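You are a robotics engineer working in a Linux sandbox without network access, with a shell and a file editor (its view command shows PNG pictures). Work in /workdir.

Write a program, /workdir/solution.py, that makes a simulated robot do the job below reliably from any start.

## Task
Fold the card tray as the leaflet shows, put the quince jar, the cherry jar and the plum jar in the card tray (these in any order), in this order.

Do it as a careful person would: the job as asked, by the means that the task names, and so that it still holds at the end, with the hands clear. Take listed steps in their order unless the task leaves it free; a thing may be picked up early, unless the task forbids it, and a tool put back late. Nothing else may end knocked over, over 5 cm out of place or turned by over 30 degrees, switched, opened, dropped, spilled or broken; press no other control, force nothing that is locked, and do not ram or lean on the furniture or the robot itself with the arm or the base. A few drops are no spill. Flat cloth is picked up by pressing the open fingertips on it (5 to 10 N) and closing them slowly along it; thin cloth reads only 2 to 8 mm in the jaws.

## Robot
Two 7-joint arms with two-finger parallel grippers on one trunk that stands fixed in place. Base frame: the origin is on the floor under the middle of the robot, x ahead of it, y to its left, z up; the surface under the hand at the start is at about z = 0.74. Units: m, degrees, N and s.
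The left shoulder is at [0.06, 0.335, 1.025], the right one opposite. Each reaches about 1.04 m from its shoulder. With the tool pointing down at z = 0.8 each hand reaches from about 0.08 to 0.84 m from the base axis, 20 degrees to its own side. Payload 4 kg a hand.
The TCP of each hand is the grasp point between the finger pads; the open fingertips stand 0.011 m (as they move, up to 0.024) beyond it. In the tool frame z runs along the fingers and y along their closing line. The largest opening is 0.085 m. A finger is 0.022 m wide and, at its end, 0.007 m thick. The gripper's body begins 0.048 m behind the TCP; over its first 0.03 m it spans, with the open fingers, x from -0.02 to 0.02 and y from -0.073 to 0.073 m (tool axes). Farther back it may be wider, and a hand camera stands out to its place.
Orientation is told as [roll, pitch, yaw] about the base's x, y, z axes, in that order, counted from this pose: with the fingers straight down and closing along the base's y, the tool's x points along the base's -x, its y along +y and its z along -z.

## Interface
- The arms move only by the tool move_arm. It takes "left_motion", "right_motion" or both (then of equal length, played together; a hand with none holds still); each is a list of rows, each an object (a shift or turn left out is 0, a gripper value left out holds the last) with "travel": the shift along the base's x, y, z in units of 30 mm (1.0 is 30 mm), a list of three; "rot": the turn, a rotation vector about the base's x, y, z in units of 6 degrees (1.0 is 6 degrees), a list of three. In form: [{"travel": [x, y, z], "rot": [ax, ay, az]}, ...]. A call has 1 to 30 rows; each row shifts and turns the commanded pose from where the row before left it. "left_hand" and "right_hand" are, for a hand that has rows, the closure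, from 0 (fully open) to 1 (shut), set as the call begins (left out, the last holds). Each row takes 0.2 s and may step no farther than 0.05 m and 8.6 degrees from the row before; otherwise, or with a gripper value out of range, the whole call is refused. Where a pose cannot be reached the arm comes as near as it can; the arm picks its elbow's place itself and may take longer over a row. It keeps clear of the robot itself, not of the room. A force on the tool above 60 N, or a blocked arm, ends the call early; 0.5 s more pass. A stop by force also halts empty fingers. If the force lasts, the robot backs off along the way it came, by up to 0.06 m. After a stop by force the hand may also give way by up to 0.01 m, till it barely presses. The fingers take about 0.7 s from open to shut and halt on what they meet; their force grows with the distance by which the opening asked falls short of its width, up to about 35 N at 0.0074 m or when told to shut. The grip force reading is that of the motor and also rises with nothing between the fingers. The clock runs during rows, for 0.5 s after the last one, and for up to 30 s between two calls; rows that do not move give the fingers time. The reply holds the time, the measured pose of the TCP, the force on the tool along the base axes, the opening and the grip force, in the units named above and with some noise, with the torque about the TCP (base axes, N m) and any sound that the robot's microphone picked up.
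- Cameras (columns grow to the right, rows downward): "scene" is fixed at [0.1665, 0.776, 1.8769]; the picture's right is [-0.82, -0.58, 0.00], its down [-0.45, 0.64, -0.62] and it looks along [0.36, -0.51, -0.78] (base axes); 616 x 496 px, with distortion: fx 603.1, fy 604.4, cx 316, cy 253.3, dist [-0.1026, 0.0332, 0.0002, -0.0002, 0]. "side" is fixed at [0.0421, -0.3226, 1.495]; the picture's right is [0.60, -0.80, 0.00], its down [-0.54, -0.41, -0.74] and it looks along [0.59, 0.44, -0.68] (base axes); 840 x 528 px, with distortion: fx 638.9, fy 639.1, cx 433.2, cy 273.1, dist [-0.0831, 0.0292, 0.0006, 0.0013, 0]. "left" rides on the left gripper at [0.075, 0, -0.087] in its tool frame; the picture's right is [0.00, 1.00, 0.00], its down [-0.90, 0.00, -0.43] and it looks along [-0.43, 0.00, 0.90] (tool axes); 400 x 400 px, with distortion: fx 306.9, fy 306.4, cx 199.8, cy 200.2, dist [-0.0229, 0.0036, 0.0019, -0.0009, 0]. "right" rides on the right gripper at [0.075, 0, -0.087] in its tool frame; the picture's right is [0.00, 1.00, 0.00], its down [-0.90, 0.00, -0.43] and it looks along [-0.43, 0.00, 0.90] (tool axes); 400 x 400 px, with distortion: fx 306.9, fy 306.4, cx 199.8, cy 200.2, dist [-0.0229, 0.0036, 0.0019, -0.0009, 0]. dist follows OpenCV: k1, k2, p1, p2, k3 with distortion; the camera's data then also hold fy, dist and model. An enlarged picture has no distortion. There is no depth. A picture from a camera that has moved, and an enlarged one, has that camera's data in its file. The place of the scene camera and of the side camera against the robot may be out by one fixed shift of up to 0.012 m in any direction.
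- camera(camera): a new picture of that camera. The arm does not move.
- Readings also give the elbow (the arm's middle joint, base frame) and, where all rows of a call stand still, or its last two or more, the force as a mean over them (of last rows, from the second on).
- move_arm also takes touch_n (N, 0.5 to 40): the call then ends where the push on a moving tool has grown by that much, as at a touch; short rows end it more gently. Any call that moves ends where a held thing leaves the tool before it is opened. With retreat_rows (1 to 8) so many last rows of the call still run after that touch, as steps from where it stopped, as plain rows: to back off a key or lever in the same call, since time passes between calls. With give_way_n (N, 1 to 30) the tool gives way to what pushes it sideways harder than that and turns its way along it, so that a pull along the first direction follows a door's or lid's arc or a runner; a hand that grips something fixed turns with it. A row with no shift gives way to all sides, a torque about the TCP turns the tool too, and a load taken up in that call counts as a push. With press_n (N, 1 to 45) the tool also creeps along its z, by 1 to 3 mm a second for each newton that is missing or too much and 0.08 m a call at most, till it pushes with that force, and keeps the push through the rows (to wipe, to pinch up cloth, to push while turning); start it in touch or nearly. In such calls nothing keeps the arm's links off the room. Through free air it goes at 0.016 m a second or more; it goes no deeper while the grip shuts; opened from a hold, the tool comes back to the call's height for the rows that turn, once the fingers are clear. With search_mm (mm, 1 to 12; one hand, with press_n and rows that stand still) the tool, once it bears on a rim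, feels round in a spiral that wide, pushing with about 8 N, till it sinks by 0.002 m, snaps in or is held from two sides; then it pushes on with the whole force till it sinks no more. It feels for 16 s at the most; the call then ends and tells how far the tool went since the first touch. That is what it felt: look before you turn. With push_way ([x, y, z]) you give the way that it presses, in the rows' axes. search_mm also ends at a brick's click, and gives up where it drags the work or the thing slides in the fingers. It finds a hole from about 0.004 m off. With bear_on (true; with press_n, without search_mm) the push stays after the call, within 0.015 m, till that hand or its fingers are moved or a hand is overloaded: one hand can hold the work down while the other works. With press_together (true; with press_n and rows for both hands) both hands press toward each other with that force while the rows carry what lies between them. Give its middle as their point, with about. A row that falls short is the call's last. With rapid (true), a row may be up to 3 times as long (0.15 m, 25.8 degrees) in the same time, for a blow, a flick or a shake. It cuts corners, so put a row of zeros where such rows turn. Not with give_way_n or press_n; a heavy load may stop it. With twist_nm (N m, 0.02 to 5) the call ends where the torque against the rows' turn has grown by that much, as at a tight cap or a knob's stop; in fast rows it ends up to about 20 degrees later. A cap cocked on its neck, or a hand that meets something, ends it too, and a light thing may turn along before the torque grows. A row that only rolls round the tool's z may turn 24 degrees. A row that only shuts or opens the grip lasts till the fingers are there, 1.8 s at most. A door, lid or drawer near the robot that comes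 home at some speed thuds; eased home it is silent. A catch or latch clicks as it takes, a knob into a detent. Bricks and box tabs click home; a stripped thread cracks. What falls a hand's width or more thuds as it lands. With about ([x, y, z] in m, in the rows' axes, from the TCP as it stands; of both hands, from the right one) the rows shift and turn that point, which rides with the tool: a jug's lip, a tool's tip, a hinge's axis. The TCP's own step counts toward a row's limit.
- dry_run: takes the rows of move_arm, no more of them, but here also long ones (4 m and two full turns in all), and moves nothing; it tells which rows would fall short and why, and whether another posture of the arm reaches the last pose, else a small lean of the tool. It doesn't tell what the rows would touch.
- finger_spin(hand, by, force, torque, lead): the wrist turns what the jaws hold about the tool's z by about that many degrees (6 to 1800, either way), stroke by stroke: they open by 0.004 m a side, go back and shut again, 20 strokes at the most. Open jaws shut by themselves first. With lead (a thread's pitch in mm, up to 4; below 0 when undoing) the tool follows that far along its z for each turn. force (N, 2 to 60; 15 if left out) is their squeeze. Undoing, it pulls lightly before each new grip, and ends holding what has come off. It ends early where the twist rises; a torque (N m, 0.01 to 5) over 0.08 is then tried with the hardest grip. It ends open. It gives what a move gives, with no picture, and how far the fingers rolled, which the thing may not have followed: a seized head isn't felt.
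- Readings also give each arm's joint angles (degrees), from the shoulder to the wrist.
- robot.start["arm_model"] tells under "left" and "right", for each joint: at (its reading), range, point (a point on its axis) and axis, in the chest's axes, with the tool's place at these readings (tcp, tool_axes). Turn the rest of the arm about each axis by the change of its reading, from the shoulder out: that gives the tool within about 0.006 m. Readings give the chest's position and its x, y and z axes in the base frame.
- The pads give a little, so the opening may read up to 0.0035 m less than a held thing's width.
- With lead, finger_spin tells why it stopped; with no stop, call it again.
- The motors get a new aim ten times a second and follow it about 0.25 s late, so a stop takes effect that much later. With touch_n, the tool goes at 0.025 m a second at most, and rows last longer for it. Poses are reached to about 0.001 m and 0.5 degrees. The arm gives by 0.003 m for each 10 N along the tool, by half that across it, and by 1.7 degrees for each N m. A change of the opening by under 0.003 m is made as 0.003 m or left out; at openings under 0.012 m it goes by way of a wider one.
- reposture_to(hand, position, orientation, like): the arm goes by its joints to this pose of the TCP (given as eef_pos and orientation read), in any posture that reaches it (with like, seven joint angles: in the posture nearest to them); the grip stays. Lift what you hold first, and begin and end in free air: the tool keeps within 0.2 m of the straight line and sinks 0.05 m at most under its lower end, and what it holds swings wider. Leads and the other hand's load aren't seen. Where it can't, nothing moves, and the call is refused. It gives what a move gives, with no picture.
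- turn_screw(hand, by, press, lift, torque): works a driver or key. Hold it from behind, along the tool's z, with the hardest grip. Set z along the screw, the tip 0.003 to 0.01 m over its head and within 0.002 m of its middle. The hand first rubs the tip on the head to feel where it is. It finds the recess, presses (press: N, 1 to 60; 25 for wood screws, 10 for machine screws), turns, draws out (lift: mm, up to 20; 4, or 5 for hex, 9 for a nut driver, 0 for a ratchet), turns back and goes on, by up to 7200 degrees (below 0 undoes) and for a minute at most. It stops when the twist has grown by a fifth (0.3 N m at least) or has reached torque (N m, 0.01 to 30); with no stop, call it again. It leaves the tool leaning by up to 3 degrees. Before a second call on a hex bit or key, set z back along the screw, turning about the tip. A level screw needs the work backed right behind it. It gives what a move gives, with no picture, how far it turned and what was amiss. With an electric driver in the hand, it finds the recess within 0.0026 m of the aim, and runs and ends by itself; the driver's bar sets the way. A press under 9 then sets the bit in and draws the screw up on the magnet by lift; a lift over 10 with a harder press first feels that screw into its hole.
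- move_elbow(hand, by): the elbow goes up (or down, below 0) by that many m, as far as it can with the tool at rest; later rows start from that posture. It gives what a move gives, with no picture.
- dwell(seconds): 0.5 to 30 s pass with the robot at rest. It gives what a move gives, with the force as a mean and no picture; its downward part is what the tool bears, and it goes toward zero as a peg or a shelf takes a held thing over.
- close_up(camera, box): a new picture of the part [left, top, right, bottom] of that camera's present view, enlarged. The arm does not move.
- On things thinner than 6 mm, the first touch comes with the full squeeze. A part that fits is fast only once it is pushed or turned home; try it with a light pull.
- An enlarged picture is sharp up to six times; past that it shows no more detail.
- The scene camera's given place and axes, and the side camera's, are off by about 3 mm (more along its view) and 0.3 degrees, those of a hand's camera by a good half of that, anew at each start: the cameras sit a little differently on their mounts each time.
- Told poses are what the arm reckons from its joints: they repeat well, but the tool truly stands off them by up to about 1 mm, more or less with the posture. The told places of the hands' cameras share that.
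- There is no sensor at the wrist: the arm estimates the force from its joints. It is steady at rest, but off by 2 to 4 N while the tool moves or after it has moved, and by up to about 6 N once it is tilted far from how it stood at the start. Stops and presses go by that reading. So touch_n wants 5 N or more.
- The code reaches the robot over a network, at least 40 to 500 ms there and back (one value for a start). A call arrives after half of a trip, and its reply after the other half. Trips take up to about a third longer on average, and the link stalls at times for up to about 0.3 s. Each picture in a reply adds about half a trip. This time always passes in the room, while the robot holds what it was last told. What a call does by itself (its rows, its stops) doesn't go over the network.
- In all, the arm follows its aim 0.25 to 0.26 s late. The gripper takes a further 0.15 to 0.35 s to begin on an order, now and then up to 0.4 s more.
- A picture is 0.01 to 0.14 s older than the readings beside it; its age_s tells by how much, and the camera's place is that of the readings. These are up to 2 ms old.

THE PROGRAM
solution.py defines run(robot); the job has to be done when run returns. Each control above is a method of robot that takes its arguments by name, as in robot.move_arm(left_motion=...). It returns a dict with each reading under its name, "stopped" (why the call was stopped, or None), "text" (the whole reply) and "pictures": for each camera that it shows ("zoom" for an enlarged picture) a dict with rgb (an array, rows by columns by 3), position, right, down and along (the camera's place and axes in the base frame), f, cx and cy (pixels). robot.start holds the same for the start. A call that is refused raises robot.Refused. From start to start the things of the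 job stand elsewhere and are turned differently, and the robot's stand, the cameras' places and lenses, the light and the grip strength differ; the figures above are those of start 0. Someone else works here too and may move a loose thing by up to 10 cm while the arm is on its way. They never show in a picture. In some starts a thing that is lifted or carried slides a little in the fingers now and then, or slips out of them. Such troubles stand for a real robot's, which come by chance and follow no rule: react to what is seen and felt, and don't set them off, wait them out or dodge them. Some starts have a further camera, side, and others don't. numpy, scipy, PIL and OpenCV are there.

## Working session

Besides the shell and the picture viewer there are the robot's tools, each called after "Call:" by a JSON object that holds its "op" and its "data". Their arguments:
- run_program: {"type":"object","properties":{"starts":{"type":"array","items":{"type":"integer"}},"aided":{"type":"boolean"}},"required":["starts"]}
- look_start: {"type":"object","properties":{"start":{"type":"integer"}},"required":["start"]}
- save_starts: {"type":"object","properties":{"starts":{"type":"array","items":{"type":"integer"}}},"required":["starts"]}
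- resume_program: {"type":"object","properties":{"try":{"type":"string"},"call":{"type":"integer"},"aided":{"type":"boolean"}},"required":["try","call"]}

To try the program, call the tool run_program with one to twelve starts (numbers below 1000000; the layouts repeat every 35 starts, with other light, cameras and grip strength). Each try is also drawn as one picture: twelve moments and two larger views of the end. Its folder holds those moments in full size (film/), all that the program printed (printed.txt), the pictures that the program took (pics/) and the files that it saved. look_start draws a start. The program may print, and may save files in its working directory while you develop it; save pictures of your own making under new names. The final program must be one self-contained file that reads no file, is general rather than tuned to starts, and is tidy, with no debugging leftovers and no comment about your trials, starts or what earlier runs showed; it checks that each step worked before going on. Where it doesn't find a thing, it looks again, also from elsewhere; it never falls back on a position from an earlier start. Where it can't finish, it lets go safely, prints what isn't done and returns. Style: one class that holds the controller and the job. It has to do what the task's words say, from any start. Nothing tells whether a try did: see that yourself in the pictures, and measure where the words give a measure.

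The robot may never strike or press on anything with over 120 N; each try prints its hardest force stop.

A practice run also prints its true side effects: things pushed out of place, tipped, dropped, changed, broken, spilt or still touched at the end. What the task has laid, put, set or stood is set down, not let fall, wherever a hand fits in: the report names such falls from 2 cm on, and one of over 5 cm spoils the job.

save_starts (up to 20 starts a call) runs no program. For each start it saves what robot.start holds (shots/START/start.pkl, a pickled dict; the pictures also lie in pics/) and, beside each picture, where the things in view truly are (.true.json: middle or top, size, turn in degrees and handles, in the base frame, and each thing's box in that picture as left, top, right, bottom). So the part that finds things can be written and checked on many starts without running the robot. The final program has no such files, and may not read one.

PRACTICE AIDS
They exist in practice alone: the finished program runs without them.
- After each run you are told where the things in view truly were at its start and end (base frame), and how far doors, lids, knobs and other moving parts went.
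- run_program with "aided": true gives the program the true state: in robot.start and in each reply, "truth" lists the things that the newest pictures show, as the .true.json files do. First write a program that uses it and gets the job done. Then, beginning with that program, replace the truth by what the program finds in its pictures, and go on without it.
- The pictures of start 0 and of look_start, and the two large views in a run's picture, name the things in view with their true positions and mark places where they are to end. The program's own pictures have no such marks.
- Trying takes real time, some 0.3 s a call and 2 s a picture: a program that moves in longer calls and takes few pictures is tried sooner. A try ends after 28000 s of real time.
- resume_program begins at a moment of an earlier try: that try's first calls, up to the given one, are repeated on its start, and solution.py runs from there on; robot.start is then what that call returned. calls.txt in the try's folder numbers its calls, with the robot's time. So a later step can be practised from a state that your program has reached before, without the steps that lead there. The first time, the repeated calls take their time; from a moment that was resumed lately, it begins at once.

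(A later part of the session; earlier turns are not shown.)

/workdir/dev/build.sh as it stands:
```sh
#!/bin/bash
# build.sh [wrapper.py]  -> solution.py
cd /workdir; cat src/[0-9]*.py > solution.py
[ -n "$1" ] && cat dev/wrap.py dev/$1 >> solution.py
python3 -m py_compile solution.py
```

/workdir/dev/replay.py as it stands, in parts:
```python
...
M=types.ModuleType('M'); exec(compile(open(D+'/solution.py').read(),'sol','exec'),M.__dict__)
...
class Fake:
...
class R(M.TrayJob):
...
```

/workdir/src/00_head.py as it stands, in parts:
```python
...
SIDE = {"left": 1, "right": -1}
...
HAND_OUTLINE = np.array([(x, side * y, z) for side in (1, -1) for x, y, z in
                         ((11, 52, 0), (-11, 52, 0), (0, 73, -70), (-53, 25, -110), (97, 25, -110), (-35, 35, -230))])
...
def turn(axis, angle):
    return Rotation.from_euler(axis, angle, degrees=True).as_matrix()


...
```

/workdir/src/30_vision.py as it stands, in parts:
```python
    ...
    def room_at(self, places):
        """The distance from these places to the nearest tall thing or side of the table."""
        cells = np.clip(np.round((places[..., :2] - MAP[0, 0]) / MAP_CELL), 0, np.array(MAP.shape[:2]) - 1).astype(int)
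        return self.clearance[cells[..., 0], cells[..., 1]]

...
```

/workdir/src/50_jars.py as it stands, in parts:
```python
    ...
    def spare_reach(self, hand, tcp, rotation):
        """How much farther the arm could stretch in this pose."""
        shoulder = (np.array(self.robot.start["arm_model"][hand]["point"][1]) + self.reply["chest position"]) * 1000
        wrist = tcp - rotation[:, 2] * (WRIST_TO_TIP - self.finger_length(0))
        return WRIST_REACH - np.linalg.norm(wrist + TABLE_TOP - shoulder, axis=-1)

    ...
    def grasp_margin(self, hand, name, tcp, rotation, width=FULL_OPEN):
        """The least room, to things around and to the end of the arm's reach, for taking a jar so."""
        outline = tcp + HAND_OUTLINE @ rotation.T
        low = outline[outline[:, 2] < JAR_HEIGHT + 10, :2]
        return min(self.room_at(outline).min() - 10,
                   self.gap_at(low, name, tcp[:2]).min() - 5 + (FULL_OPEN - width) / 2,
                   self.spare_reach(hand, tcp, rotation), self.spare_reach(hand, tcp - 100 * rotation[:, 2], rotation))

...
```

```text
truly, at the end (base frame, m): card tray middle [0.468, 0.071, 0.741], turned -91.0 degrees; quince jar middle [0.472, 0.142, 0.779], turned 72.0 degrees; card tray inside top [0.472, 0.071, 0.743], turned -91.0 degrees; cherry jar middle [0.47, 0.068, 0.779], turned -65.0 degrees; plum jar middle [0.471, -0.002, 0.779], turned -132.0 degrees; card tray right wall top middle [0.466, -0.05, 0.804], turned to 92.7 degrees (shut 90.0, open 0.0); card tray left wall top middle [0.47, 0.191, 0.804], turned to 94.6 degrees (shut 90.0, open 0.0); card tray right front ear middle [0.43, -0.049, 0.771], turned to 89.6 degrees (shut 90.0, open 0.0); card tray right outer wall middle [0.466, -0.053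, 0.773], turned to 89.6 degrees (shut 90.0, open 0.0); card tray left front ear middle [0.434, 0.191, 0.771], turned to 89.6 degrees (shut 90.0, open 0.0); card tray left outer wall middle [0.47, 0.194, 0.773], turned to 89.6 degrees (shut 90.0, open 0.0); card tray right inner wall middle [0.466, -0.046, 0.773], turned to 86.7 degrees (shut 90.0, open 0.0); card tray left inner wall middle [0.47, 0.187, 0.773], turned to 84.7 degrees (shut 90.0, open 0.0); card tray right back ear middle [0.503, -0.05, 0.772], turned to 89.6 degrees (shut 90.0, open 0.0); card tray left back ear middle [0.507, 0.19, 0.772], turned to 89.6 degrees (shut 90.0, open 0.0); card tray front wall middle [0.402, 0.072, 0.773], turned to 90.5 degrees (shut 90.0, open 0.0)
truly, parts that move: card tray right inner wall turns from 90 (shut) to 0 (open) degrees: 0 at the start, 0 to 107.8 on the way, 86.7 at the end; card tray right wall top turns from 90 (shut) to 0 (open) degrees: 0 at the start, 0 to 98.3 on the way, 92.7 at the end; card tray right outer wall turns from 90 (shut) to 0 (open) degrees: 0 at the start, 0 to 91.3 on the way, 89.6 at the end; card tray right front ear turns from 90 (shut) to 0 (open) degrees: 0 at the start, -0.7 to 131.2 on the way, 89.6 at the end; card tray left front ear turns from 90 (shut) to 0 (open) degrees: 0 at the start, -0.7 to 129.5 on the way, 89.6 at the end; card tray right back ear turns from 90 (shut) to 0 (open) degrees: 0 at the start, -1.3 to 132 on the way, 89.6 at the end; card tray left outer wall turns from 90 (shut) to 0 (open) degrees: 0 at the start, 0 to 91.4 on the way, 89.6 at the end; card tray left wall top turns from 90 (shut) to 0 (open) degrees: 0 at the start, -0.1 to 98.2 on the way, 94.6 at the end

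start 92: the program ran to its end; ended at 1331 s after 593 calls; force stops 0; side effects: none; picture: runs/088_start92/film.png
truly, at the start (base frame, m): card tray middle [0.522, 0.069, 0.741], turned 87.0 degrees; quince jar middle [0.422, 0.354, 0.776], turned -49.0 degrees; card tray inside top [0.518, 0.069, 0.743], turned 87.0 degrees; cherry jar middle [0.668, -0.264, 0.776], turned -147.0 degrees; plum jar middle [0.407, -0.317, 0.776], turned 92.0 degrees; card tray left inner wall middle [0.508, -0.155, 0.741], turned to 0.0 degrees (shut 90.0, open 0.0); card tray back wall middle [0.424, 0.075, 0.741], turned to 0.0 degrees (shut 90.0, open 0.0); card tray left wall top middle [0.51, -0.121, 0.741], turned to 0.0 degrees (shut 90.0, open 0.0); card tray right back ear middle [0.434, 0.224, 0.741], turned to 0.0 degrees (shut 90.0, open 0.0); card tray left outer wall middle [0.512, -0.086, 0.741], turned to 0.0 degrees (shut 90.0, open 0.0); card tray right outer wall middle [0.531, 0.224, 0.741], turned to 0.0 degrees (shut 90.0, open 0.0); card tray left back ear middle [0.416, -0.075, 0.741], turned to 0.0 degrees (shut 90.0, open 0.0); card tray right wall top middle [0.533, 0.258, 0.741], turned to 0.0 degrees (shut 90.0, open 0.0); card tray left front ear middle [0.609, -0.087, 0.741], turned to 0.0 degrees (shut 90.0, open 0.0); card tray right inner wall middle [0.535, 0.293, 0.741], turned to 0.0 degrees (shut 90.0, open 0.0); card tray front wall middle [0.62, 0.063, 0.741], turned to 0.0 degrees (shut 90.0, open 0.0)
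truly, at the end (base frame, m): card tray middle [0.474, 0.069, 0.741], turned 88.0 degrees; quince jar middle [0.478, 0.138, 0.779], turned -23.0 degrees; card tray inside top [0.47, 0.069, 0.743], turned 88.0 degrees; cherry jar middle [0.476, 0.07, 0.779], turned -177.0 degrees; plum jar middle [0.475, 0.0, 0.779], turned -60.0 degrees; card tray right wall top middle [0.478, 0.189, 0.804], turned to 93.8 degrees (shut 90.0, open 0.0); card tray left wall top middle [0.471, -0.051, 0.804], turned to 92.6 degrees (shut 90.0, open 0.0); card tray right back ear middle [0.441, 0.19, 0.772], turned to 89.6 degrees (shut 90.0, open 0.0); card tray left back ear middle [0.434, -0.05, 0.772], turned to 89.6 degrees (shut 90.0, open 0.0); card tray right outer wall middle [0.478, 0.193, 0.773], turned to 89.6 degrees (shut 90.0, open 0.0); card tray left outer wall middle [0.471, -0.054, 0.773], turned to 89.6 degrees (shut 90.0, open 0.0); card tray right inner wall middle [0.478, 0.185, 0.773], turned to 85.6 degrees (shut 90.0, open 0.0); card tray left inner wall middle [0.471, -0.047, 0.773], turned to 86.8 degrees (shut 90.0, open 0.0); card tray left front ear middle [0.507, -0.052, 0.771], turned to 89.6 degrees (shut 90.0, open 0.0); card tray right front ear middle [0.514, 0.188, 0.771], turned to 89.6 degrees (shut 90.0, open 0.0); card tray back wall middle [0.408, 0.071, 0.773], turned to 89.3 degrees (shut 90.0, open 0.0)
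truly, parts that move: card tray left inner wall turns from 90 (shut) to 0 (open) degrees: 0 at the start, 0 to 108.9 on the way, 86.8 at the end; card tray back wall turns from 90 (shut) to 0 (open) degrees: 0 at the start, 0 to 134.3 on the way, 89.3 at the end; card tray left wall top turns from 90 (shut) to 0 (open) degrees: 0 at the start, -0.2 to 98.3 on the way, 92.6 at the end; card tray right back ear turns from 90 (shut) to 0 (open) degrees: 0 at the start, -0.3 to 129.1 on the way, 89.6 at the end; card tray left outer wall turns from 90 (shut) to 0 (open) degrees: 0 at the start, 0 to 90.5 on the way, 89.6 at the end; card tray right outer wall turns from 90 (shut) to 0 (open) degrees: 0 at the start, 0 to 90.8 on the way, 89.6 at the end; card tray left back ear turns from 90 (shut) to 0 (open) degrees: 0 at the start, -0.3 to 128 on the way, 89.6 at the end; card tray right wall top turns from 90 (shut) to 0 (open) degrees: 0 at the start, -0.3 to 98.6 on the way, 93.8 at the end
Could not put the plum jar in the tray: a move was stopped: stopped in row 9 (right hand): the held thing left the tool; the commanded pose is now the measured one
Could not stand the plum jar up: it is not clear how the plum jar lies
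Could not stand the plum jar up: it is not clear how the plum jar lies
Could not stand the plum jar up: it is not clear how the plum jar lies
Could not stand the plum jar up: a move was stopped: stopped in row 6 (right hand): the held thing left the tool; the commanded pose is now the measured one

start 93: the program ran to its end; ended at 939 s after 417 calls; force stops 0; side effects: none; picture: runs/088_start93/film.png
truly, at the start (base frame, m): card tray middle [0.656, 0.012, 0.741], turned 111.0 degrees; quince jar middle [0.546, 0.403, 0.776], turned -63.0 degrees; card tray inside top [0.652, 0.011, 0.743], turned 111.0 degrees; cherry jar middle [0.628, -0.395, 0.776], turned -38.0 degrees; plum jar middle [0.549, -0.291, 0.776], turned 165.0 degrees; card tray right back ear middle [0.512, 0.118, 0.741], turned to 0.0 degrees (shut 90.0, open 0.0); card tray right wall top middle [0.588, 0.189, 0.741], turned to 0.0 degrees (shut 90.0, open 0.0); card tray right inner wall middle [0.576, 0.222, 0.741], turned to 0.0 degrees (shut 90.0, open 0.0); card tray right outer wall middle [0.601, 0.157, 0.741], turned to 0.0 degrees (shut 90.0, open 0.0); card tray left back ear middle [0.619, -0.162, 0.741], turned to 0.0 degrees (shut 90.0, open 0.0); card tray right front ear middle [0.693, 0.186, 0.741], turned to 0.0 degrees (shut 90.0, open 0.0); card tray back wall middle [0.564, -0.023, 0.741], turned to 0.0 degrees (shut 90.0, open 0.0); card tray left outer wall middle [0.711, -0.133, 0.741], turned to 0.0 degrees (shut 90.0, open 0.0); card tray left wall top middle [0.723, -0.165, 0.741], turned to 0.0 degrees (shut 90.0, open 0.0); card tray left inner wall middle [0.735, -0.198, 0.741], turned to 0.0 degrees (shut 90.0, open 0.0); card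 tray front wall middle [0.748, 0.047, 0.741], turned to 0.0 degrees (shut 90.0, open 0.0)
truly, at the end (base frame, m): card tray middle [0.569, 0.069, 0.741], turned 92.0 degrees; quince jar middle [0.569, 0.139, 0.779], turned -31.0 degrees; card tray inside top [0.565, 0.069, 0.743], turned 92.0 degrees; cherry jar middle [0.572, -0.001, 0.779], turned -66.0 degrees; plum jar middle [0.571, 0.069, 0.779], turned 137.0 degrees; card tray left wall top middle [0.573, -0.051, 0.804], turned to 91.3 degrees (shut 90.0, open 0.0); card tray right wall top middle [0.566, 0.189, 0.804], turned to 94.8 degrees (shut 90.0, open 0.0); card tray left back ear middle [0.537, -0.052, 0.772], turned to 89.6 degrees (shut 90.0, open 0.0); card tray left outer wall middle [0.573, -0.055, 0.773], turned to 89.6 degrees (shut 90.0, open 0.0); card tray right back ear middle [0.529, 0.188, 0.772], turned to 89.6 degrees (shut 90.0, open 0.0); card tray right outer wall middle [0.565, 0.192, 0.773], turned to 89.6 degrees (shut 90.0, open 0.0); card tray left inner wall middle [0.573, -0.047, 0.773], turned to 88.0 degrees (shut 90.0, open 0.0); card tray right inner wall middle [0.566, 0.185, 0.773], turned to 84.5 degrees (shut 90.0, open 0.0); card tray left front ear middle [0.61, -0.05, 0.772], turned to 89.6 degrees (shut 90.0, open 0.0); card tray right front ear middle [0.602, 0.19, 0.772], turned to 89.6 degrees (shut 90.0, open 0.0); card tray back wall middle [0.503, 0.067, 0.773], turned to 90.2 degrees (shut 90.0, open 0.0)
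truly, parts that move: card tray right back ear turns from 90 (shut) to 0 (open) degrees: 0 at the start, -0.5 to 130.1 on the way, 89.6 at the end; card tray right wall top turns from 90 (shut) to 0 (open) degrees: 0 at the start, -0.4 to 98.5 on the way, 94.8 at the end; card tray right inner wall turns from 90 (shut) to 0 (open) degrees: 0 at the start, 0 to 99.4 on the way, 84.5 at the end; card tray right outer wall turns from 90 (shut) to 0 (open) degrees: 0 at the start, 0 to 90.8 on the way, 89.6 at the end; card tray left back ear turns from 90 (shut) to 0 (open) degrees: 0 at the start, -0.5 to 129.4 on the way, 89.6 at the end; card tray right front ear turns from 90 (shut) to 0 (open) degrees: 0 at the start, -0.5 to 130.2 on the way, 89.6 at the end; card tray back wall turns from 90 (shut) to 0 (open) degrees: 0 at the start, 0 to 134.4 on the way, 90.2 at the end; card tray left outer wall turns from 90 (shut) to 0 (open) degrees: 0 at the start, 0 to 90.9 on the way, 89.6 at the end

start 94: the program ran to its end; ended at 804 s after 408 calls; force stops 0; side effects: none; picture: runs/088_start94/film.png
truly, at the start (base frame, m): card tray middle [0.559, 0.048, 0.741], turned -92.0 degrees; quince jar middle [0.567, 0.389, 0.776], turned 156.0 degrees; card tray inside top [0.563, 0.048, 0.743], turned -92.0 degrees; cherry jar middle [0.555, -0.275, 0.776], turned 17.0 degrees; plum jar middle [0.689, -0.302, 0.776], turned -57.0 degrees; card tray right front ear middle [0.456, -0.097, 0.741], turned to 0.0 degrees (shut 90.0, open 0.0); card tray left front ear middle [0.468, 0.202, 0.741], turned to 0.0 degrees (shut 90.0, open 0.0); card tray left wall top middle [0.567, 0.238, 0.741], turned to 0.0 degrees (shut 90.0, open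 0.0); card tray left inner wall middle [0.568, 0.272, 0.741], turned to 0.0 degrees (shut 90.0, open 0.0); card tray left outer wall middle [0.565, 0.203, 0.741], turned to 0.0 degrees (shut 90.0, open 0.0); card tray right wall top middle [0.551, -0.141, 0.741], turned to 0.0 degrees (shut 90.0, open 0.0); card tray right inner wall middle [0.549, -0.176, 0.741], turned to 0.0 degrees (shut 90.0, open 0.0); card tray right outer wall middle [0.552, -0.106, 0.741], turned to 0.0 degrees (shut 90.0, open 0.0); card tray left back ear middle [0.662, 0.194, 0.741], turned to 0.0 degrees (shut 90.0, open 0.0); card tray front wall middle [0.46, 0.053, 0.741], turned to 0.0 degrees (shut 90.0, open 0.0); card tray right back ear middle [0.649, -0.105, 0.741], turned to 0.0 degrees (shut 90.0, open 0.0)
truly, at the end (base frame, m): card tray middle [0.521, 0.068, 0.741], turned -91.0 degrees; quince jar middle [0.524, 0.137, 0.779], turned -174.0 degrees; card tray inside top [0.525, 0.068, 0.743], turned -91.0 degrees; cherry jar middle [0.524, 0.001, 0.779], turned -12.0 degrees; plum jar middle [0.524, 0.07, 0.779], turned -75.0 degrees; card tray left wall top middle [0.522, 0.189, 0.804], turned to 93.7 degrees (shut 90.0, open 0.0); card tray right wall top middle [0.519, -0.052, 0.804], turned to 94.6 degrees (shut 90.0, open 0.0); card tray left front ear middle [0.485, 0.189, 0.772], turned to 89.6 degrees (shut 90.0, open 0.0); card tray right front ear middle [0.482, -0.051, 0.772], turned to 89.6 degrees (shut 90.0, open 0.0); card tray left outer wall middle [0.522, 0.192, 0.773], turned to 89.6 degrees (shut 90.0, open 0.0); card tray right outer wall middle [0.519, -0.055, 0.773], turned to 89.6 degrees (shut 90.0, open 0.0); card tray left inner wall middle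 [0.522, 0.185, 0.773], turned to 85.7 degrees (shut 90.0, open 0.0); card tray right inner wall middle [0.519, -0.048, 0.773], turned to 84.7 degrees (shut 90.0, open 0.0); card tray right back ear middle [0.556, -0.052, 0.771], turned to 89.6 degrees (shut 90.0, open 0.0); card tray left back ear middle [0.558, 0.188, 0.771], turned to 89.6 degrees (shut 90.0, open 0.0); card tray front wall middle [0.454, 0.069, 0.773], turned to 89.4 degrees (shut 90.0, open 0.0)
truly, parts that move: card tray right front ear turns from 90 (shut) to 0 (open) degrees: 0 at the start, -2.1 to 129.3 on the way, 89.6 at the end; card tray left front ear turns from 90 (shut) to 0 (open) degrees: 0 at the start, -2.1 to 128.2 on the way, 89.6 at the end; card tray left wall top turns from 90 (shut) to 0 (open) degrees: 0 at the start, 0 to 99.1 on the way, 93.7 at the end; card tray left inner wall turns from 90 (shut) to 0 (open) degrees: 0 at the start, 0 to 108.7 on the way, 85.7 at the end; card tray left outer wall turns from 90 (shut) to 0 (open) degrees: 0 at the start, 0 to 90.8 on the way, 89.6 at the end; card tray right wall top turns from 90 (shut) to 0 (open) degrees: 0 at the start, -0.4 to 99.1 on the way, 94.6 at the end; card tray right inner wall turns from 90 (shut) to 0 (open) degrees: 0 at the start, 0 to 100.4 on the way, 84.7 at the end; card tray right outer wall turns from 90 (shut) to 0 (open) degrees: 0 at the start, 0 to 90.5 on the way, 89.6 at the end

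start 95: the program ran to its end; ended at 908 s after 387 calls; force stops 0; side effects: none; picture: runs/088_start95/film.png
truly, at the start (base frame, m): card tray middle [0.557, 0.031, 0.741], turned -114.0 degrees; quince jar middle [0.542, 0.408, 0.776], turned 26.0 degrees; card tray inside top [0.56, 0.029, 0.743], turned -114.0 degrees; cherry jar middle [0.425, -0.315, 0.776], turned 7.0 degrees; plum jar middle [0.707, -0.336, 0.776], turned -141.0 degrees; card tray right inner wall middle [0.465, -0.174, 0.741], turned to 0.0 degrees (shut 90.0, open 0.0); card tray right wall top middle [0.479, -0.142, 0.741], turned to 0.0 degrees (shut 90.0, open 0.0); card tray left front ear middle [0.53, 0.207, 0.741], turned to 0.0 degrees (shut 90.0, open 0.0); card tray right outer wall middle [0.493, -0.111, 0.741], turned to 0.0 degrees (shut 90.0, open 0.0); card tray left outer wall middle [0.621, 0.172, 0.741], turned to 0.0 degrees (shut 90.0, open 0.0); card tray right back ear middle [0.583, -0.146, 0.741], turned to 0.0 degrees (shut 90.0, open 0.0); card tray front wall middle [0.467, 0.071, 0.741], turned to 0.0 degrees (shut 90.0, open 0.0); card tray left wall top middle [0.635, 0.204, 0.741], turned to 0.0 degrees (shut 90.0, open 0.0); card tray left inner wall middle [0.649, 0.235, 0.741], turned to 0.0 degrees (shut 90.0, open 0.0); card tray right front ear middle [0.407, -0.066, 0.741], turned to 0.0 degrees (shut 90.0, open 0.0); card tray left back ear middle [0.707, 0.127, 0.741], turned to 0.0 degrees (shut 90.0, open 0.0)
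truly, at the end (base frame, m): card tray middle [0.468, 0.069, 0.741], turned -90.0 degrees; quince jar middle [0.471, 0.139, 0.779], turned 56.0 degrees; card tray inside top [0.472, 0.069, 0.743], turned -90.0 degrees; cherry jar middle [0.472, 0.0, 0.779], turned -24.0 degrees; plum jar middle [0.471, 0.071, 0.779], turned -171.0 degrees; card tray right wall top middle [0.468, -0.051, 0.804], turned to 94.7 degrees (shut 90.0, open 0.0); card tray left wall top middle [0.469, 0.19, 0.804], turned to 94.2 degrees (shut 90.0, open 0.0); card tray right front ear middle [0.431, -0.051, 0.772], turned to 89.6 degrees (shut 90.0, open 0.0); card tray right outer wall middle [0.468, -0.054, 0.773], turned to 89.6 degrees (shut 90.0, open 0.0); card tray left front ear middle [0.433, 0.19, 0.772], turned to 89.6 degrees (shut 90.0, open 0.0); card tray left outer wall middle [0.469, 0.193, 0.773], turned to 89.6 degrees (shut 90.0, open 0.0); card tray right inner wall middle [0.468, -0.047, 0.773], turned to 84.6 degrees (shut 90.0, open 0.0); card tray left inner wall middle [0.469, 0.186, 0.773], turned to 85.2 degrees (shut 90.0, open 0.0); card tray right back ear middle [0.504, -0.051, 0.772], turned to 89.6 degrees (shut 90.0, open 0.0); card tray left back ear middle [0.506, 0.189, 0.772], turned to 89.6 degrees (shut 90.0, open 0.0); card tray front wall middle [0.402, 0.07, 0.773], turned to 89.9 degrees (shut 90.0, open 0.0)
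truly, parts that move: card tray right inner wall turns from 90 (shut) to 0 (open) degrees: 0 at the start, 0 to 99.5 on the way, 84.6 at the end; card tray right wall top turns from 90 (shut) to 0 (open) degrees: 0 at the start, 0 to 99.1 on the way, 94.7 at the end; card tray left front ear turns from 90 (shut) to 0 (open) degrees: 0 at the start, -0.2 to 128.8 on the way, 89.6 at the end; card tray right outer wall turns from 90 (shut) to 0 (open) degrees: 0 at the start, 0 to 91.2 on the way, 89.6 at the end; card tray left outer wall turns from 90 (shut) to 0 (open) degrees: 0 at the start, 0 to 91.4 on the way, 89.6 at the end; card tray right back ear turns from 90 (shut) to 0 (open) degrees: 0 at the start, -0.1 to 132.6 on the way, 89.6 at the end; card tray front wall turns from 90 (shut) to 0 (open) degrees: 0 at the start, 0 to 134.2 on the way, 89.9 at the end; card tray left wall top turns from 90 (shut) to 0 (open) degrees: 0 at the start, 0 to 98.3 on the way, 94.2 at the end
```

View /workdir/runs/088_start89/film.png

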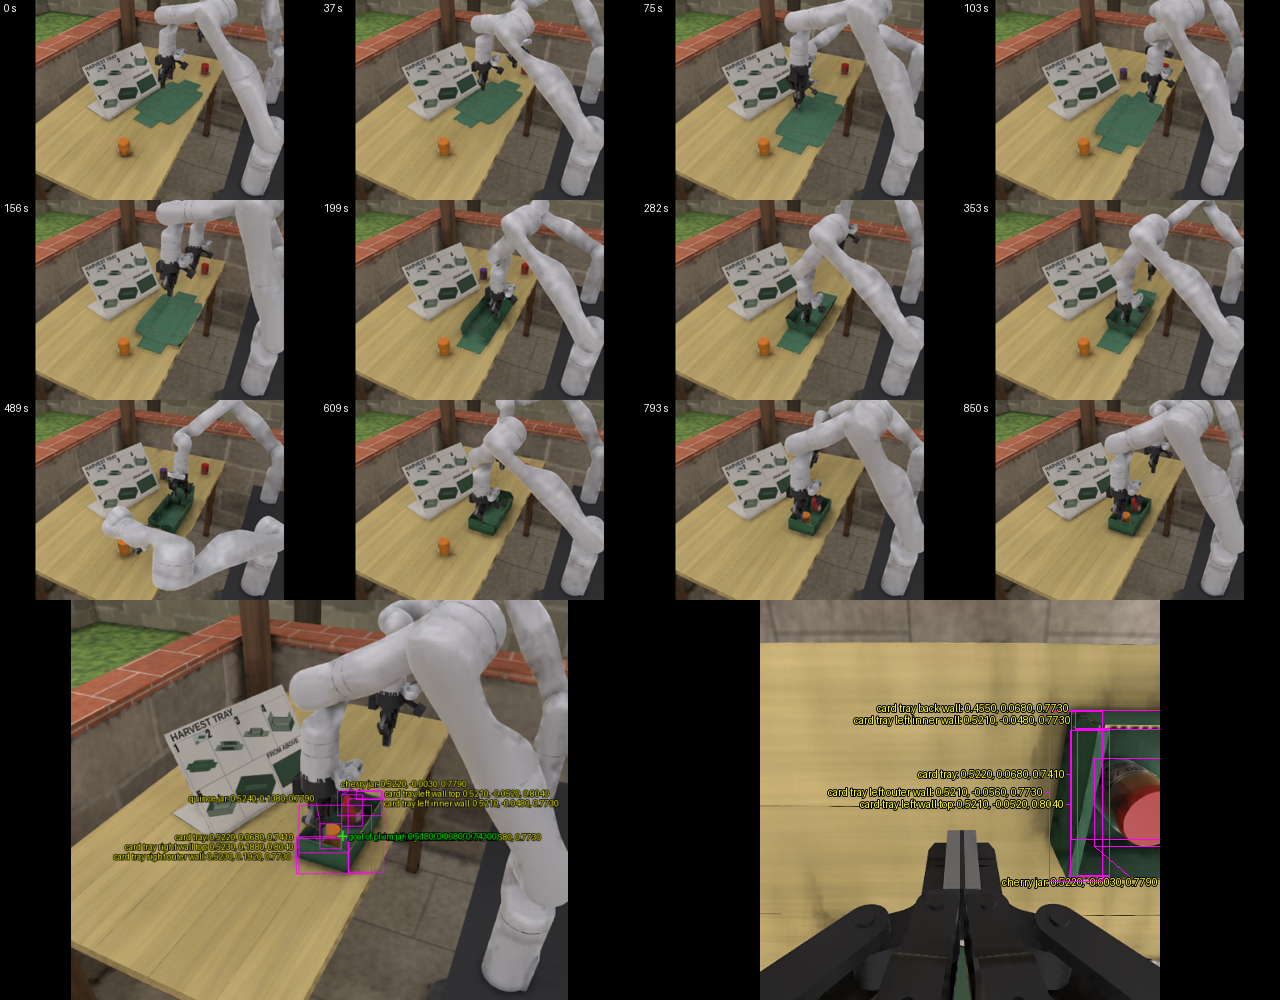

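```bash
cd /workdir; cat dev/replay.py; cat dev/wrap.py; cat dev/res.sh; tail -70 runs/088_start89/calls.txt | cut -c1-200 | head -40
```

```text
"""replay an unaided try's vision offline: python3 dev/replay.py RUNDIR  -> RUNDIR/state.pkl (by camera count), prints fits"""
import sys,json,glob,pickle,types,numpy as np,cv2
from scipy.spatial.transform import Rotation as Ro
D=sys.argv[1].rstrip('/'); LAST=int(sys.argv[2]) if len(sys.argv)>2 else 10**9
M=types.ModuleType('M'); exec(compile(open(D+'/solution.py').read(),'sol','exec'),M.__dict__)
np.set_printoptions(precision=1,suppress=True,linewidth=220)
ORDER=[('wall',-1),('wall',1),('ear','left',-1),('ear','left',1),('ear','right',-1),('ear','right',1),('outer','left'),('top','left'),('inner','left'),('outer','right'),('top','right'),('inner','right')]
ABB=dict(zip(ORDER,'NW FW LNE LFE RNE RFE LO LT LI RO RT RI'.split()))
KEEP='fallen loaded_jars tries held_at taken_from clicks aim holds table_colour state jars locked lost calibrated table_edge clearance bare carrying'.split()
files=sorted((f for f in glob.glob(D+'/pics/*.png') if not f.split('/')[-1].startswith('000')),key=lambda f:int(f.split('/')[-1].split('_')[0]))
calls=[int(l.split()[0]) for l in open(D+'/calls.txt') if l.split()[-1]=='camera']
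class Done(Exception): pass
class Fake:
    Refused=ValueError
    def __init__(s):
        s.start=pickle.load(open('/workdir/shots/%d/start.pkl'%(int(D.split('start')[-1])%35),'rb')); s.r=dict(s.start); s.k=0; s.n=0
    def camera(s,camera):
        f=files[s.k]; s.n=calls[s.k]; s.k+=1
        if s.n>LAST or camera not in f: print('stop at',s.n,f,camera); raise Done
        p=json.load(open(f[:-3]+'json')); p['rgb']=cv2.imread(f)[...,::-1].copy()
        return {'pictures':{camera:p},'text':''}
    def put(s,h,p,R):
        s.r[h+'_eef_pos']=(p+M.TABLE_TOP)/1000; s.r[h+'_orientation']=Ro.from_matrix(R@M.TOOL_DOWN.T).as_euler('xyz',degrees=True)
    def move_arm(s,**a):
        for h in M.SIDE:
            s.put(h,*J.aim[h]); s.r[h+'_contact_force']=[0,0,30]
            if h+'_hand' in a:
                w=(1-a[h+'_hand'])*.085
                s.r[h+'_grip_width']=.054 if sys._getframe(4).f_code.co_name=='grip' else w
        s.r.update(stopped=None,text=''); return dict(s.r)
    def reposture_to(s,hand,position,orientation,like):
        s.r[hand+'_eef_pos']=position; s.r[hand+'_orientation']=orientation; s.r[hand+'_joint angles']=like; return dict(s.r)
out=open(D+'/state.pkl','wb')
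class R(M.TrayJob):
    def fit_tray(s,views,*a):
        ok=super().fit_tray(views,*a)
        print(s.robot.n,'FIT',ok,f"mis{s.misfit([s.without_jars(v) for v in views]):.4f}",s.frame(),' '.join(f"{ABB[k]}={s.state[k]:.0f}" for k in ORDER if abs(s.state[k])>1))
        pickle.dump((s.robot.n,'fit',{k:v for k,v in s.__dict__.items() if k in KEEP}),out); return ok
    def next_step(s):
        st=super().next_step(); print('STEP',s.robot.n,st and st[0]); return st
    def press_end(s,hand): super().press_end(hand); s.clicks=2
J=R(Fake())
try: J.run()
except Done: pass


# ======================= practice wrapper
import pickle, time, sys
np.set_printoptions(precision=1, suppress=True, linewidth=250)
def log(*a):
    with open('log.txt','a') as f: print(*a,file=f)
ORDER=[('wall',-1),('wall',1),('ear','left',-1),('ear','left',1),('ear','right',-1),('ear','right',1),('outer','left'),('top','left'),('inner','left'),('outer','right'),('top','right'),('inner','right')]
ABB=dict(zip(ORDER,'NW FW LNE LFE RNE RFE LO LT LI RO RT RI'.split()))
class Spy:
    def __init__(s,robot,job): s._r=robot; s._j=job; s.start=robot.start; s.Refused=robot.Refused; s.n=0
    def __getattr__(s,k):
        f=getattr(s._r,k)
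        def g(**a):
            r=f(**a); s.n+=1; s._j.note(r)
            if k=='camera': s._j.shots.append((a['camera'],dict(r['pictures'][a['camera']])))
            return r
        return g
class DevJob(TrayJob):
    def __init__(s,robot):
        s.doing=''; s.T={}; s.fresh=set(); s.shots=[]; s.t0=time.time()
        TrayJob.__init__(s,Spy(robot,s)); s.note(robot.start)
    def note(s,r):
        t=r.get('truth')
        if t:
            if isinstance(t,dict): t=t['things']
            for x in t:
                o=s.T.get(x['name'])
                if o and (x['name'].endswith('jar') or x['name']=='card tray') and not s.carrying and 'slide' not in s.doing and np.linalg.norm(np.subtract(o['centre'],x['centre'])[:2])>0.02: log('MOVED',s.robot.n,x['name'],o['centre'],x['centre'],o['yaw'],x['yaw'])
            s.fresh={x['name'] for x in t}; s.T.update({x['name']:x for x in t})
    def truth(s):
        T=s.T
        if 'card tray' not in T: return {}
        t=T['card tray']; flip=t['yaw']>0
        o={'x':t['centre'][0]*1000,'y':t['centre'][1]*1000,'yaw':t['yaw']%180-90,'z':t['centre'][2]*1000-740,'tilt':t['tilt']}
        W={-1:'back' if flip else 'front',1:'front' if flip else 'back'}; H={h:OTHER[h] if flip else h for h in SIDE}
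        for k in ORDER:
            n='card tray '+(f'{W[k[1]]} wall' if k[0]=='wall' else f'{H[k[1]]} {W[k[2]]} ear' if k[0]=='ear' else H[k[1]]+{'outer':' outer wall','top':' wall top','inner':' inner wall'}[k[0]])
            if n in T: o[k]=T[n]['now']; o['fresh',k]=n in s.fresh
        for j in JARS:
            if j+' jar' in T: o[j]=np.array(T[j+' jar']['centre'])*1000-TABLE_TOP; o['tilt',j]=T[j+' jar']['tilt']
        return o
    def tline(s):
        t=s.truth()
        if not t: return ''
        return ' '.join((f"{ABB[k]}={t[k]:.1f}" if s.doing in('roll_end',) and k[0] in('outer','top','inner') else f"{ABB[k]}={t[k]:.0f}")+('' if t['fresh',k] else '?') for k in ORDER if k in t and abs(t[k])>1)+f" |{t['x']-s.state['x']:.0f},{t['y']-s.state['y']:.0f},{t['z']:.0f} a{t['yaw']-s.state['yaw']:.0f}"+(f" t{t['tilt']}" if t['tilt'] else '')+''.join(f" {j[0]}z{t[j][2]-36:.0f}t{t['tilt',j]}" for j in JARS if j in t and (t[j][2]>42 or t['tilt',j]))
    def send(s,routes,widths,touch):
        f=sys._getframe(1)
        while f.f_code.co_name in('send','move','go','carry','follow'): f=f.f_back
        s.doing=f.f_code.co_name
        try: return TrayJob.send(s,routes,widths,touch)
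        finally:
            r=s.reply; F=turn('z',s.state['yaw']); o=f"[{s.robot.n}] {f.f_code.co_name} "
            for h in routes:
                tip=(s.fingertip(h)-[s.state['x'],s.state['y'],0])@F
                o+=f"{h[0].upper()}({tip[0]:.0f},{tip[1]:.1f},{tip[2]:.1f}) F({','.join('%.0f'%x for x in s.force(h)@F)}) "+(f"w{s.opening(h):.0f} " if s.opening(h)>1.5 else '')
            extra=[l for l in r['text'].split('\n') if not l.startswith(('left_','right_','time_s','chest','left joints','right joints','stopped in'))]
            log(o,s.tline(),(r['stopped'] or '').split(';')[0].replace('the force on the tool changed by as much as was asked','touch').replace('the held thing left the tool','LEFT').replace('stopped in ',''),*extra)
    def fit_tray(s,views,changed=None):
        before=dict(s.state); t=time.time(); ok=TrayJob.fit_tray(s,views,changed); T=s.truth()
        with open('fits.pkl','ab') as f: pickle.dump((s.robot.n,s.shots[-len(views):],{**before,'JARS':dict(s.jars)},changed,T,dict(s.state)),f)
        o=f"FIT {ok} mis{s.misfit([s.without_jars(v) for v in views]):.4f} {time.time()-t:.1f}s {s.frame()} "
        if T: o+=f"err({s.state['x']-T['x']:.1f},{s.state['y']-T['y']:.1f},{s.state['yaw']-T['yaw']:.1f}) "
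        log(o+' '.join(f"{ABB[k]}={s.state[k]:.0f}"+(f"/{T[k]:.0f}" if k in T and abs(T[k]-s.state[k])>2.5 else '') for k in ORDER if abs(s.state[k])>1 or abs(T.get(k,0))>2.5))
        return ok
    def spot_jar(s,name,views):
        p=TrayJob.spot_jar(s,name,views); T=s.truth()
        if p is not None and name in T and np.linalg.norm(p-T[name][:2])>(4 if len(views)==1 else 10): log('JARERR',len(views),name,p,T[name])
        return p
    def next_step(s):
        st=TrayJob.next_step(s); T=s.truth()
        with open('state.pkl','ab') as f: pickle.dump((s.robot.n,st and st[0],{k:v for k,v in s.__dict__.items() if k in KEEP}),f)
        log('STEP',s.robot.n,f"t={s.reply['time_s']:.0f}/{time.time()-s.t0:.0f}",st and st[0],'edge',s.table_edge,' '.join(f"{j[0]}{p}".replace('. ',' ') for j,p in s.jars.items()),*[f'{j} TILT {T["tilt",j]}' for j in JARS if T.get(('tilt',j))])
        return st
    def attempt(s,words,method,*a,**k):
        try: method(*a,**k)
        except (RuntimeError,s.robot.Refused) as e:
            log('FAIL',s.robot.n,words,e); print('Could not',words,e); return False
        return True
    def calibrate(s):
        TrayJob.calibrate(s); T=s.truth()
        log('CAL',*[np.round([s.state['mount',h,i]*(10 if i>2 else 1) for i in range(6)],1) for h in SIDE],T and (round(s.state['x']-T['x'],1),round(s.state['y']-T['y'],1)))
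KEEP='allowed_misfit fallen loaded_jars tries held_at taken_from clicks aim holds table_colour state jars locked lost calibrated table_edge clearance bare carrying T'.split()
def resumed(robot):
    j=DevJob(robot); n,d=SAVED
    j.__dict__.update(d); j.note(robot.start); j.robot.n=n
    return j

def _ft(self, hand):
    position, rotation = self.pose(hand)
    return position + rotation[:, 2] * self.finger_length(self.opening(hand))
DevJob.fingertip=_ft
#!/bin/bash
# res.sh RUN CALL [wrapper] -> solution.py resuming from the state saved at that STEP
cd /workdir; dev/build.sh ${3:-resume.py}; D=$(ls -d runs/$1*|head -1)
python3 - "$D" "$2" <<'P'
import sys,pickle,base64,zlib
f=open(sys.argv[1]+'/state.pkl','rb')
while True:
    n,st,d=pickle.load(f)
    if n==int(sys.argv[2]): break
print('resume at',n,st)
open('solution.py','a').write(f"\nimport base64,zlib\nSAVED=pickle.loads(zlib.decompress(base64.b64decode({base64.b64encode(zlib.compress(pickle.dumps((n,d)))) !r})))\n")
P
376 750.0 s camera
377 752.3 s move_arm
378 758.8 s move_arm
379 764.5 s move_arm
380 766.4 s move_arm
381 768.0 s move_arm
382 769.1 s move_arm
383 769.2 s camera
384 770.9 s move_arm
385 771.0 s camera
386 773.9 s move_arm
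387 774.0 s camera
388 775.0 s move_arm
389 779.2 s move_arm
390 779.2 s camera
391 780.4 s move_arm
392 780.5 s camera
393 783.0 s move_arm
394 783.0 s camera
395 785.4 s move_arm
396 786.8 s move_arm
397 789.1 s move_arm
398 791.2 s move_arm
399 792.9 s move_arm
400 794.1 s move_arm
401 794.1 s camera
402 794.9 s move_arm
403 797.7 s move_arm
404 797.7 s camera
405 798.9 s move_arm
406 799.0 s camera
407 801.7 s move_arm
408 801.8 s camera
409 804.2 s move_arm
410 805.5 s move_arm
411 807.9 s move_arm
412 810.1 s move_arm
413 812.0 s move_arm
414 813.1 s move_arm
415 813.1 s camera
```

```bash
cd /workdir; cat > dev/e89.py <<'E'
import sys
sys.argv=['x','runs/088_start89']
src=open('dev/replay.py').read().replace("J=R(Fake())","""
class R2(R):
    def choose_grasp(s,hand,name,*a):
        r=super().choose_grasp(hand,name,*a); tcp=np.r_[s.jars[name],48]
        print('  grasp',name,s.jars[name],'lean %.0f'%np.degrees(np.arccos(-r[2,2])),'room',s.room_at(tcp))
        for lean in (0,12):
            print('    ',[(round(s.grasp_margin(hand,name,tcp,rot)),round(s.spare_reach(hand,tcp-100*rot[:,2],rot)),round(s.room_at(tcp+M.HAND_OUTLINE@rot.T).min()-10)) for yaw in (60,90,30,10,120,150) for rot in [M.turn('z',M.SIDE[hand]*yaw)@M.turn('y',-lean if yaw<=90 else lean)@M.TOOL_DOWN]])
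        return r
    def parking_place(s,hand,name):
        p=super().parking_place(hand,name); print('  park',p); return p
J=R2(Fake())""")
exec(src)
E
python3 dev/e89.py 2>&1 | grep -v FIT | tail -40 | cut -c1-200
```

```text
     [(168, 168, 254), (168, 168, 222), (168, 168, 244), (168, 168, 249), (168, 168, 221), (168, 168, 220)]
     [(168, 224, 247), (179, 186, 205), (168, 248, 244), (173, 251, 256), (185, 185, 244), (201, 224, 242)]
  grasp cherry [ 570.9 -468.4] lean 0 room 317.6476034853718
     [(153, 153, 245), (153, 153, 212), (153, 153, 235), (153, 153, 239), (153, 153, 211), (153, 153, 214)]
     [(157, 209, 239), (169, 170, 194), (156, 233, 235), (160, 236, 245), (171, 171, 236), (187, 209, 233)]
STEP 387 put the plum jar in the tray
  grasp plum [ 731.3 -285.4] lean 24 room 85.0881895447306
     [(4, 13, 4), (-10, 13, -10), (3, 13, 3), (4, 13, 4), (-10, 13, -10), (-10, 13, -10)]
     [(7, 47, 7), (-10, 4, -10), (0, 82, 0), (8, 95, 8), (0, 58, 0), (3, 89, 3)]
  grasp plum [ 731.3 -285.4] lean 24 room 85.0881895447306
     [(4, 13, 4), (-10, 13, -10), (3, 13, 3), (4, 13, 4), (-10, 13, -10), (-10, 13, -10)]
     [(7, 47, 7), (-10, 4, -10), (0, 82, 0), (8, 95, 8), (0, 58, 0), (3, 89, 3)]
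  park [ 728. -288.]
STEP 401 put the plum jar in the tray
  grasp plum [ 729.6 -288.9] lean 12 room 87.72684879784524
     [(7, 15, 7), (-10, 15, -10), (7, 15, 7), (9, 15, 9), (-10, 15, -10), (-10, 15, -10)]
     [(12, 49, 12), (-10, 7, -10), (4, 84, 4), (11, 97, 11), (4, 60, 4), (7, 90, 7)]
  grasp plum [ 729.6 -288.9] lean 12 room 87.72684879784524
     [(7, 15, 7), (-10, 15, -10), (7, 15, 7), (9, 15, 9), (-10, 15, -10), (-10, 15, -10)]
     [(12, 49, 12), (-10, 7, -10), (4, 84, 4), (11, 97, 11), (4, 60, 4), (7, 90, 7)]
  park [ 728. -288.]
STEP 415 put the plum jar in the tray
  grasp plum [ 730.7 -287. ] lean 12 room 85.90692637965812
     [(5, 14, 5), (-10, 14, -10), (4, 14, 4), (6, 14, 6), (-10, 14, -10), (-10, 14, -10)]
     [(10, 48, 10), (-10, 5, -10), (2, 83, 2), (8, 96, 8), (2, 59, 2), (5, 89, 5)]
  grasp plum [ 730.7 -287. ] lean 12 room 85.90692637965812
     [(5, 14, 5), (-10, 14, -10), (4, 14, 4), (6, 14, 6), (-10, 14, -10), (-10, 14, -10)]
     [(10, 48, 10), (-10, 5, -10), (2, 83, 2), (8, 96, 8), (2, 59, 2), (5, 89, 5)]
  park [ 728. -288.]
STEP 429 put the plum jar in the tray
  grasp plum [ 729.9 -286.8] lean 12 room 85.90692637965812
     [(5, 15, 5), (-10, 15, -10), (5, 15, 5), (6, 15, 6), (-10, 15, -10), (-10, 15, -10)]
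     [(10, 49, 10), (-10, 6, -10), (2, 84, 2), (9, 97, 9), (3, 59, 3), (5, 90, 5)]
  grasp plum [ 729.9 -286.8] lean 12 room 85.90692637965812
     [(5, 15, 5), (-10, 15, -10), (5, 15, 5), (6, 15, 6), (-10, 15, -10), (-10, 15, -10)]
     [(10, 49, 10), (-10, 6, -10), (2, 84, 2), (9, 97, 9), (3, 59, 3), (5, 90, 5)]
  park [ 728. -288.]
STEP 443 put the plum jar in the tray
Giving up trying to put the plum jar in the tray
Not done: the plum jar is not in the tray
```

```bash
cd /workdir; ls runs/088_start92/pics | tail -75 | tr '\n' ' '; grep -c . runs/088_start92/calls.txt; ls runs/088_start92; cat runs/088_start92/printed.txt; grep -n "camera" runs/088_start92/calls.txt | awk '{printf "%s ", $1}' | sed 's/[0-9]*://g'
```

```text
522_right.png 532_left.json 532_left.png 533_right.json 533_right.png 535_left.json 535_left.png 536_right.json 536_right.png 538_left.json 538_left.png 539_right.json 539_right.png 542_right.json 542_right.png 544_right.json 544_right.png 546_right.json 546_right.png 548_right.json 548_right.png 557_left.json 557_left.png 558_right.json 558_right.png 560_left.json 560_left.png 561_right.json 561_right.png 563_left.json 563_left.png 564_right.json 564_right.png 568_right.json 568_right.png 570_right.json 570_right.png 572_right.json 572_right.png 574_right.json 574_right.png 584_right.json 584_right.png 599_left.json 599_left.png 600_right.json 600_right.png 602_left.json 602_left.png 603_right.json 603_right.png 605_left.json 605_left.png 606_right.json 606_right.png 609_right.json 609_right.png 611_right.json 611_right.png 621_right.json 621_right.png 632_right.json 632_right.png 635_right.json 635_right.png 637_right.json 637_right.png 639_right.json 639_right.png 646_right.json 646_right.png 648_right.json 648_right.png 650_right.json 650_right.png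 593
calls.txt
film
film.png
pics
printed.txt
solution.py
Could not put the plum jar in the tray: a move was stopped: stopped in row 9 (right hand): the held thing left the tool; the commanded pose is now the measured one
Could not stand the plum jar up: it is not clear how the plum jar lies
Could not stand the plum jar up: it is not clear how the plum jar lies
Could not stand the plum jar up: it is not clear how the plum jar lies
Could not stand the plum jar up: a move was stopped: stopped in row 6 (right hand): the held thing left the tool; the commanded pose is now the measured one
4 5 7 8 10 11 14 16 18 25 28 30 32 39 41 42 44 45 47 48 50 51 60 62 64 65 74 76 82 84 96 98 104 106 118 120 126 128 141 143 158 160 168 170 185 187 195 197 205 207 216 218 226 228 236 238 247 249 254 256 263 265 283 285 310 312 319 321 339 341 363 365 375 377 379 386 388 390 393 395 397 404 406 408 411 413 415 426 427 429 430 432 433 436 438 440 442 451 452 454 455 457 458 461 463 465 467 476 477 479 480 482 483 486 488 490 492 501 502 504 505 507 508 511 513 515 517 527 541 542 544 545 547 548 551 553 563 573 576 578 580 587 589 591 
```

View /workdir/runs/088_start92/film.png

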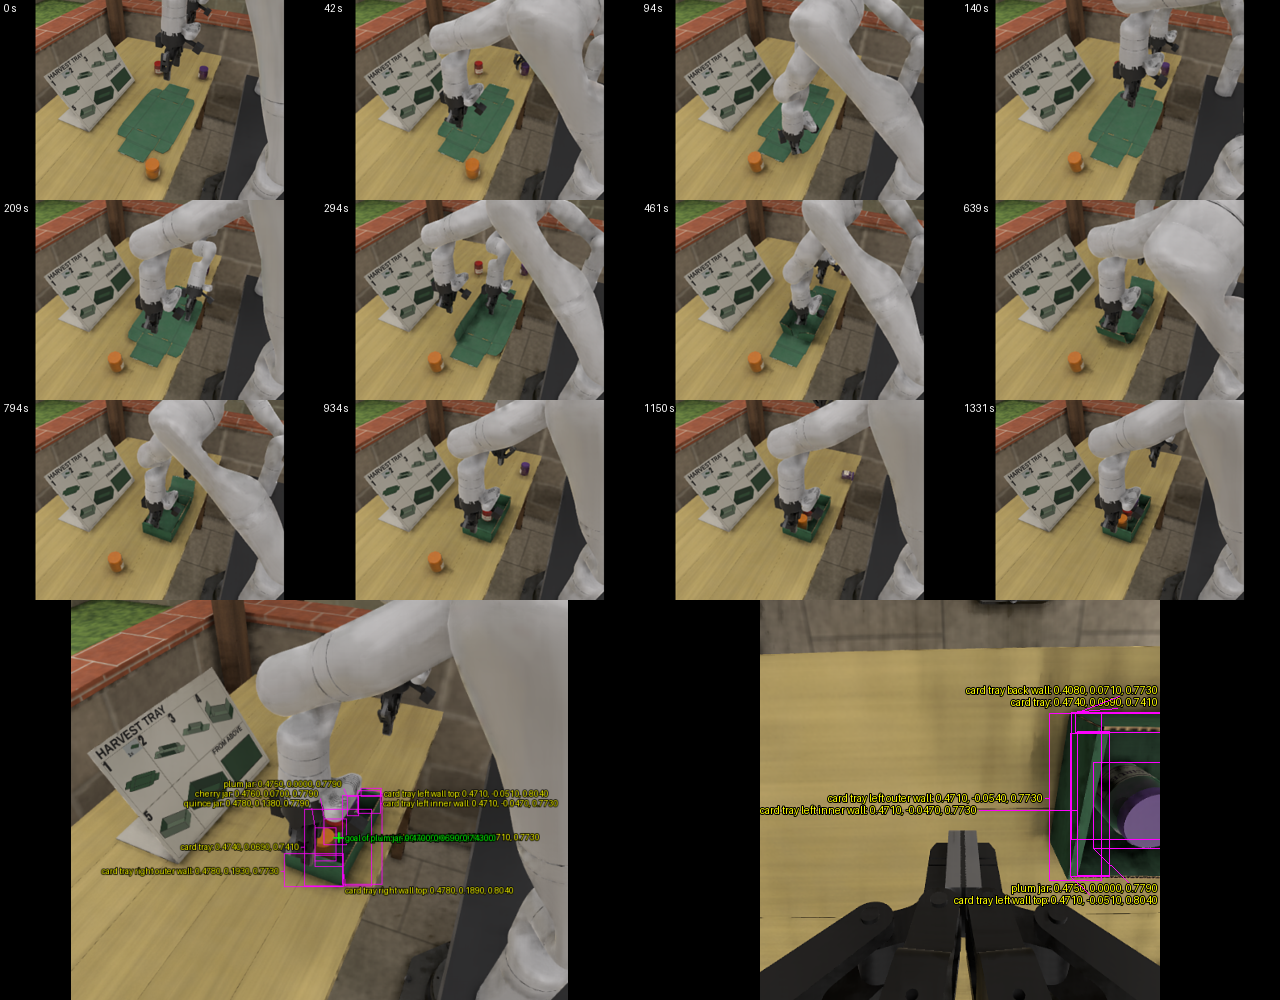

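```bash
cd /workdir; ls runs/088_start92/pics/*right.png | sort -V | tail -44 | sed 's/.*\///;s/_right.png//' | tr '\n' ' '; python3 - <<'E'
import glob,cv2,numpy as np
fs=sorted(glob.glob('runs/088_start92/pics/*_right.png'),key=lambda f:int(f.split('/')[-1].split('_')[0]))[-43:-7]
ims=[]
for f in fs:
    i=cv2.resize(cv2.imread(f),(220,220),interpolation=cv2.INTER_AREA); cv2.putText(i,f.split('/')[-1][:3],(3,15),0,.5,(255,255,255),1); ims.append(i)
cv2.imwrite('dev/m.png',np.vstack([np.hstack(ims[k:k+7]) for k in range(0,35,7)]))
E
```

```text
467 469 481 484 487 490 492 494 496 507 510 513 516 518 520 522 533 536 539 542 544 546 548 558 561 564 568 570 572 574 584 600 603 606 609 611 621 632 635 637 639 646 648 650 
```

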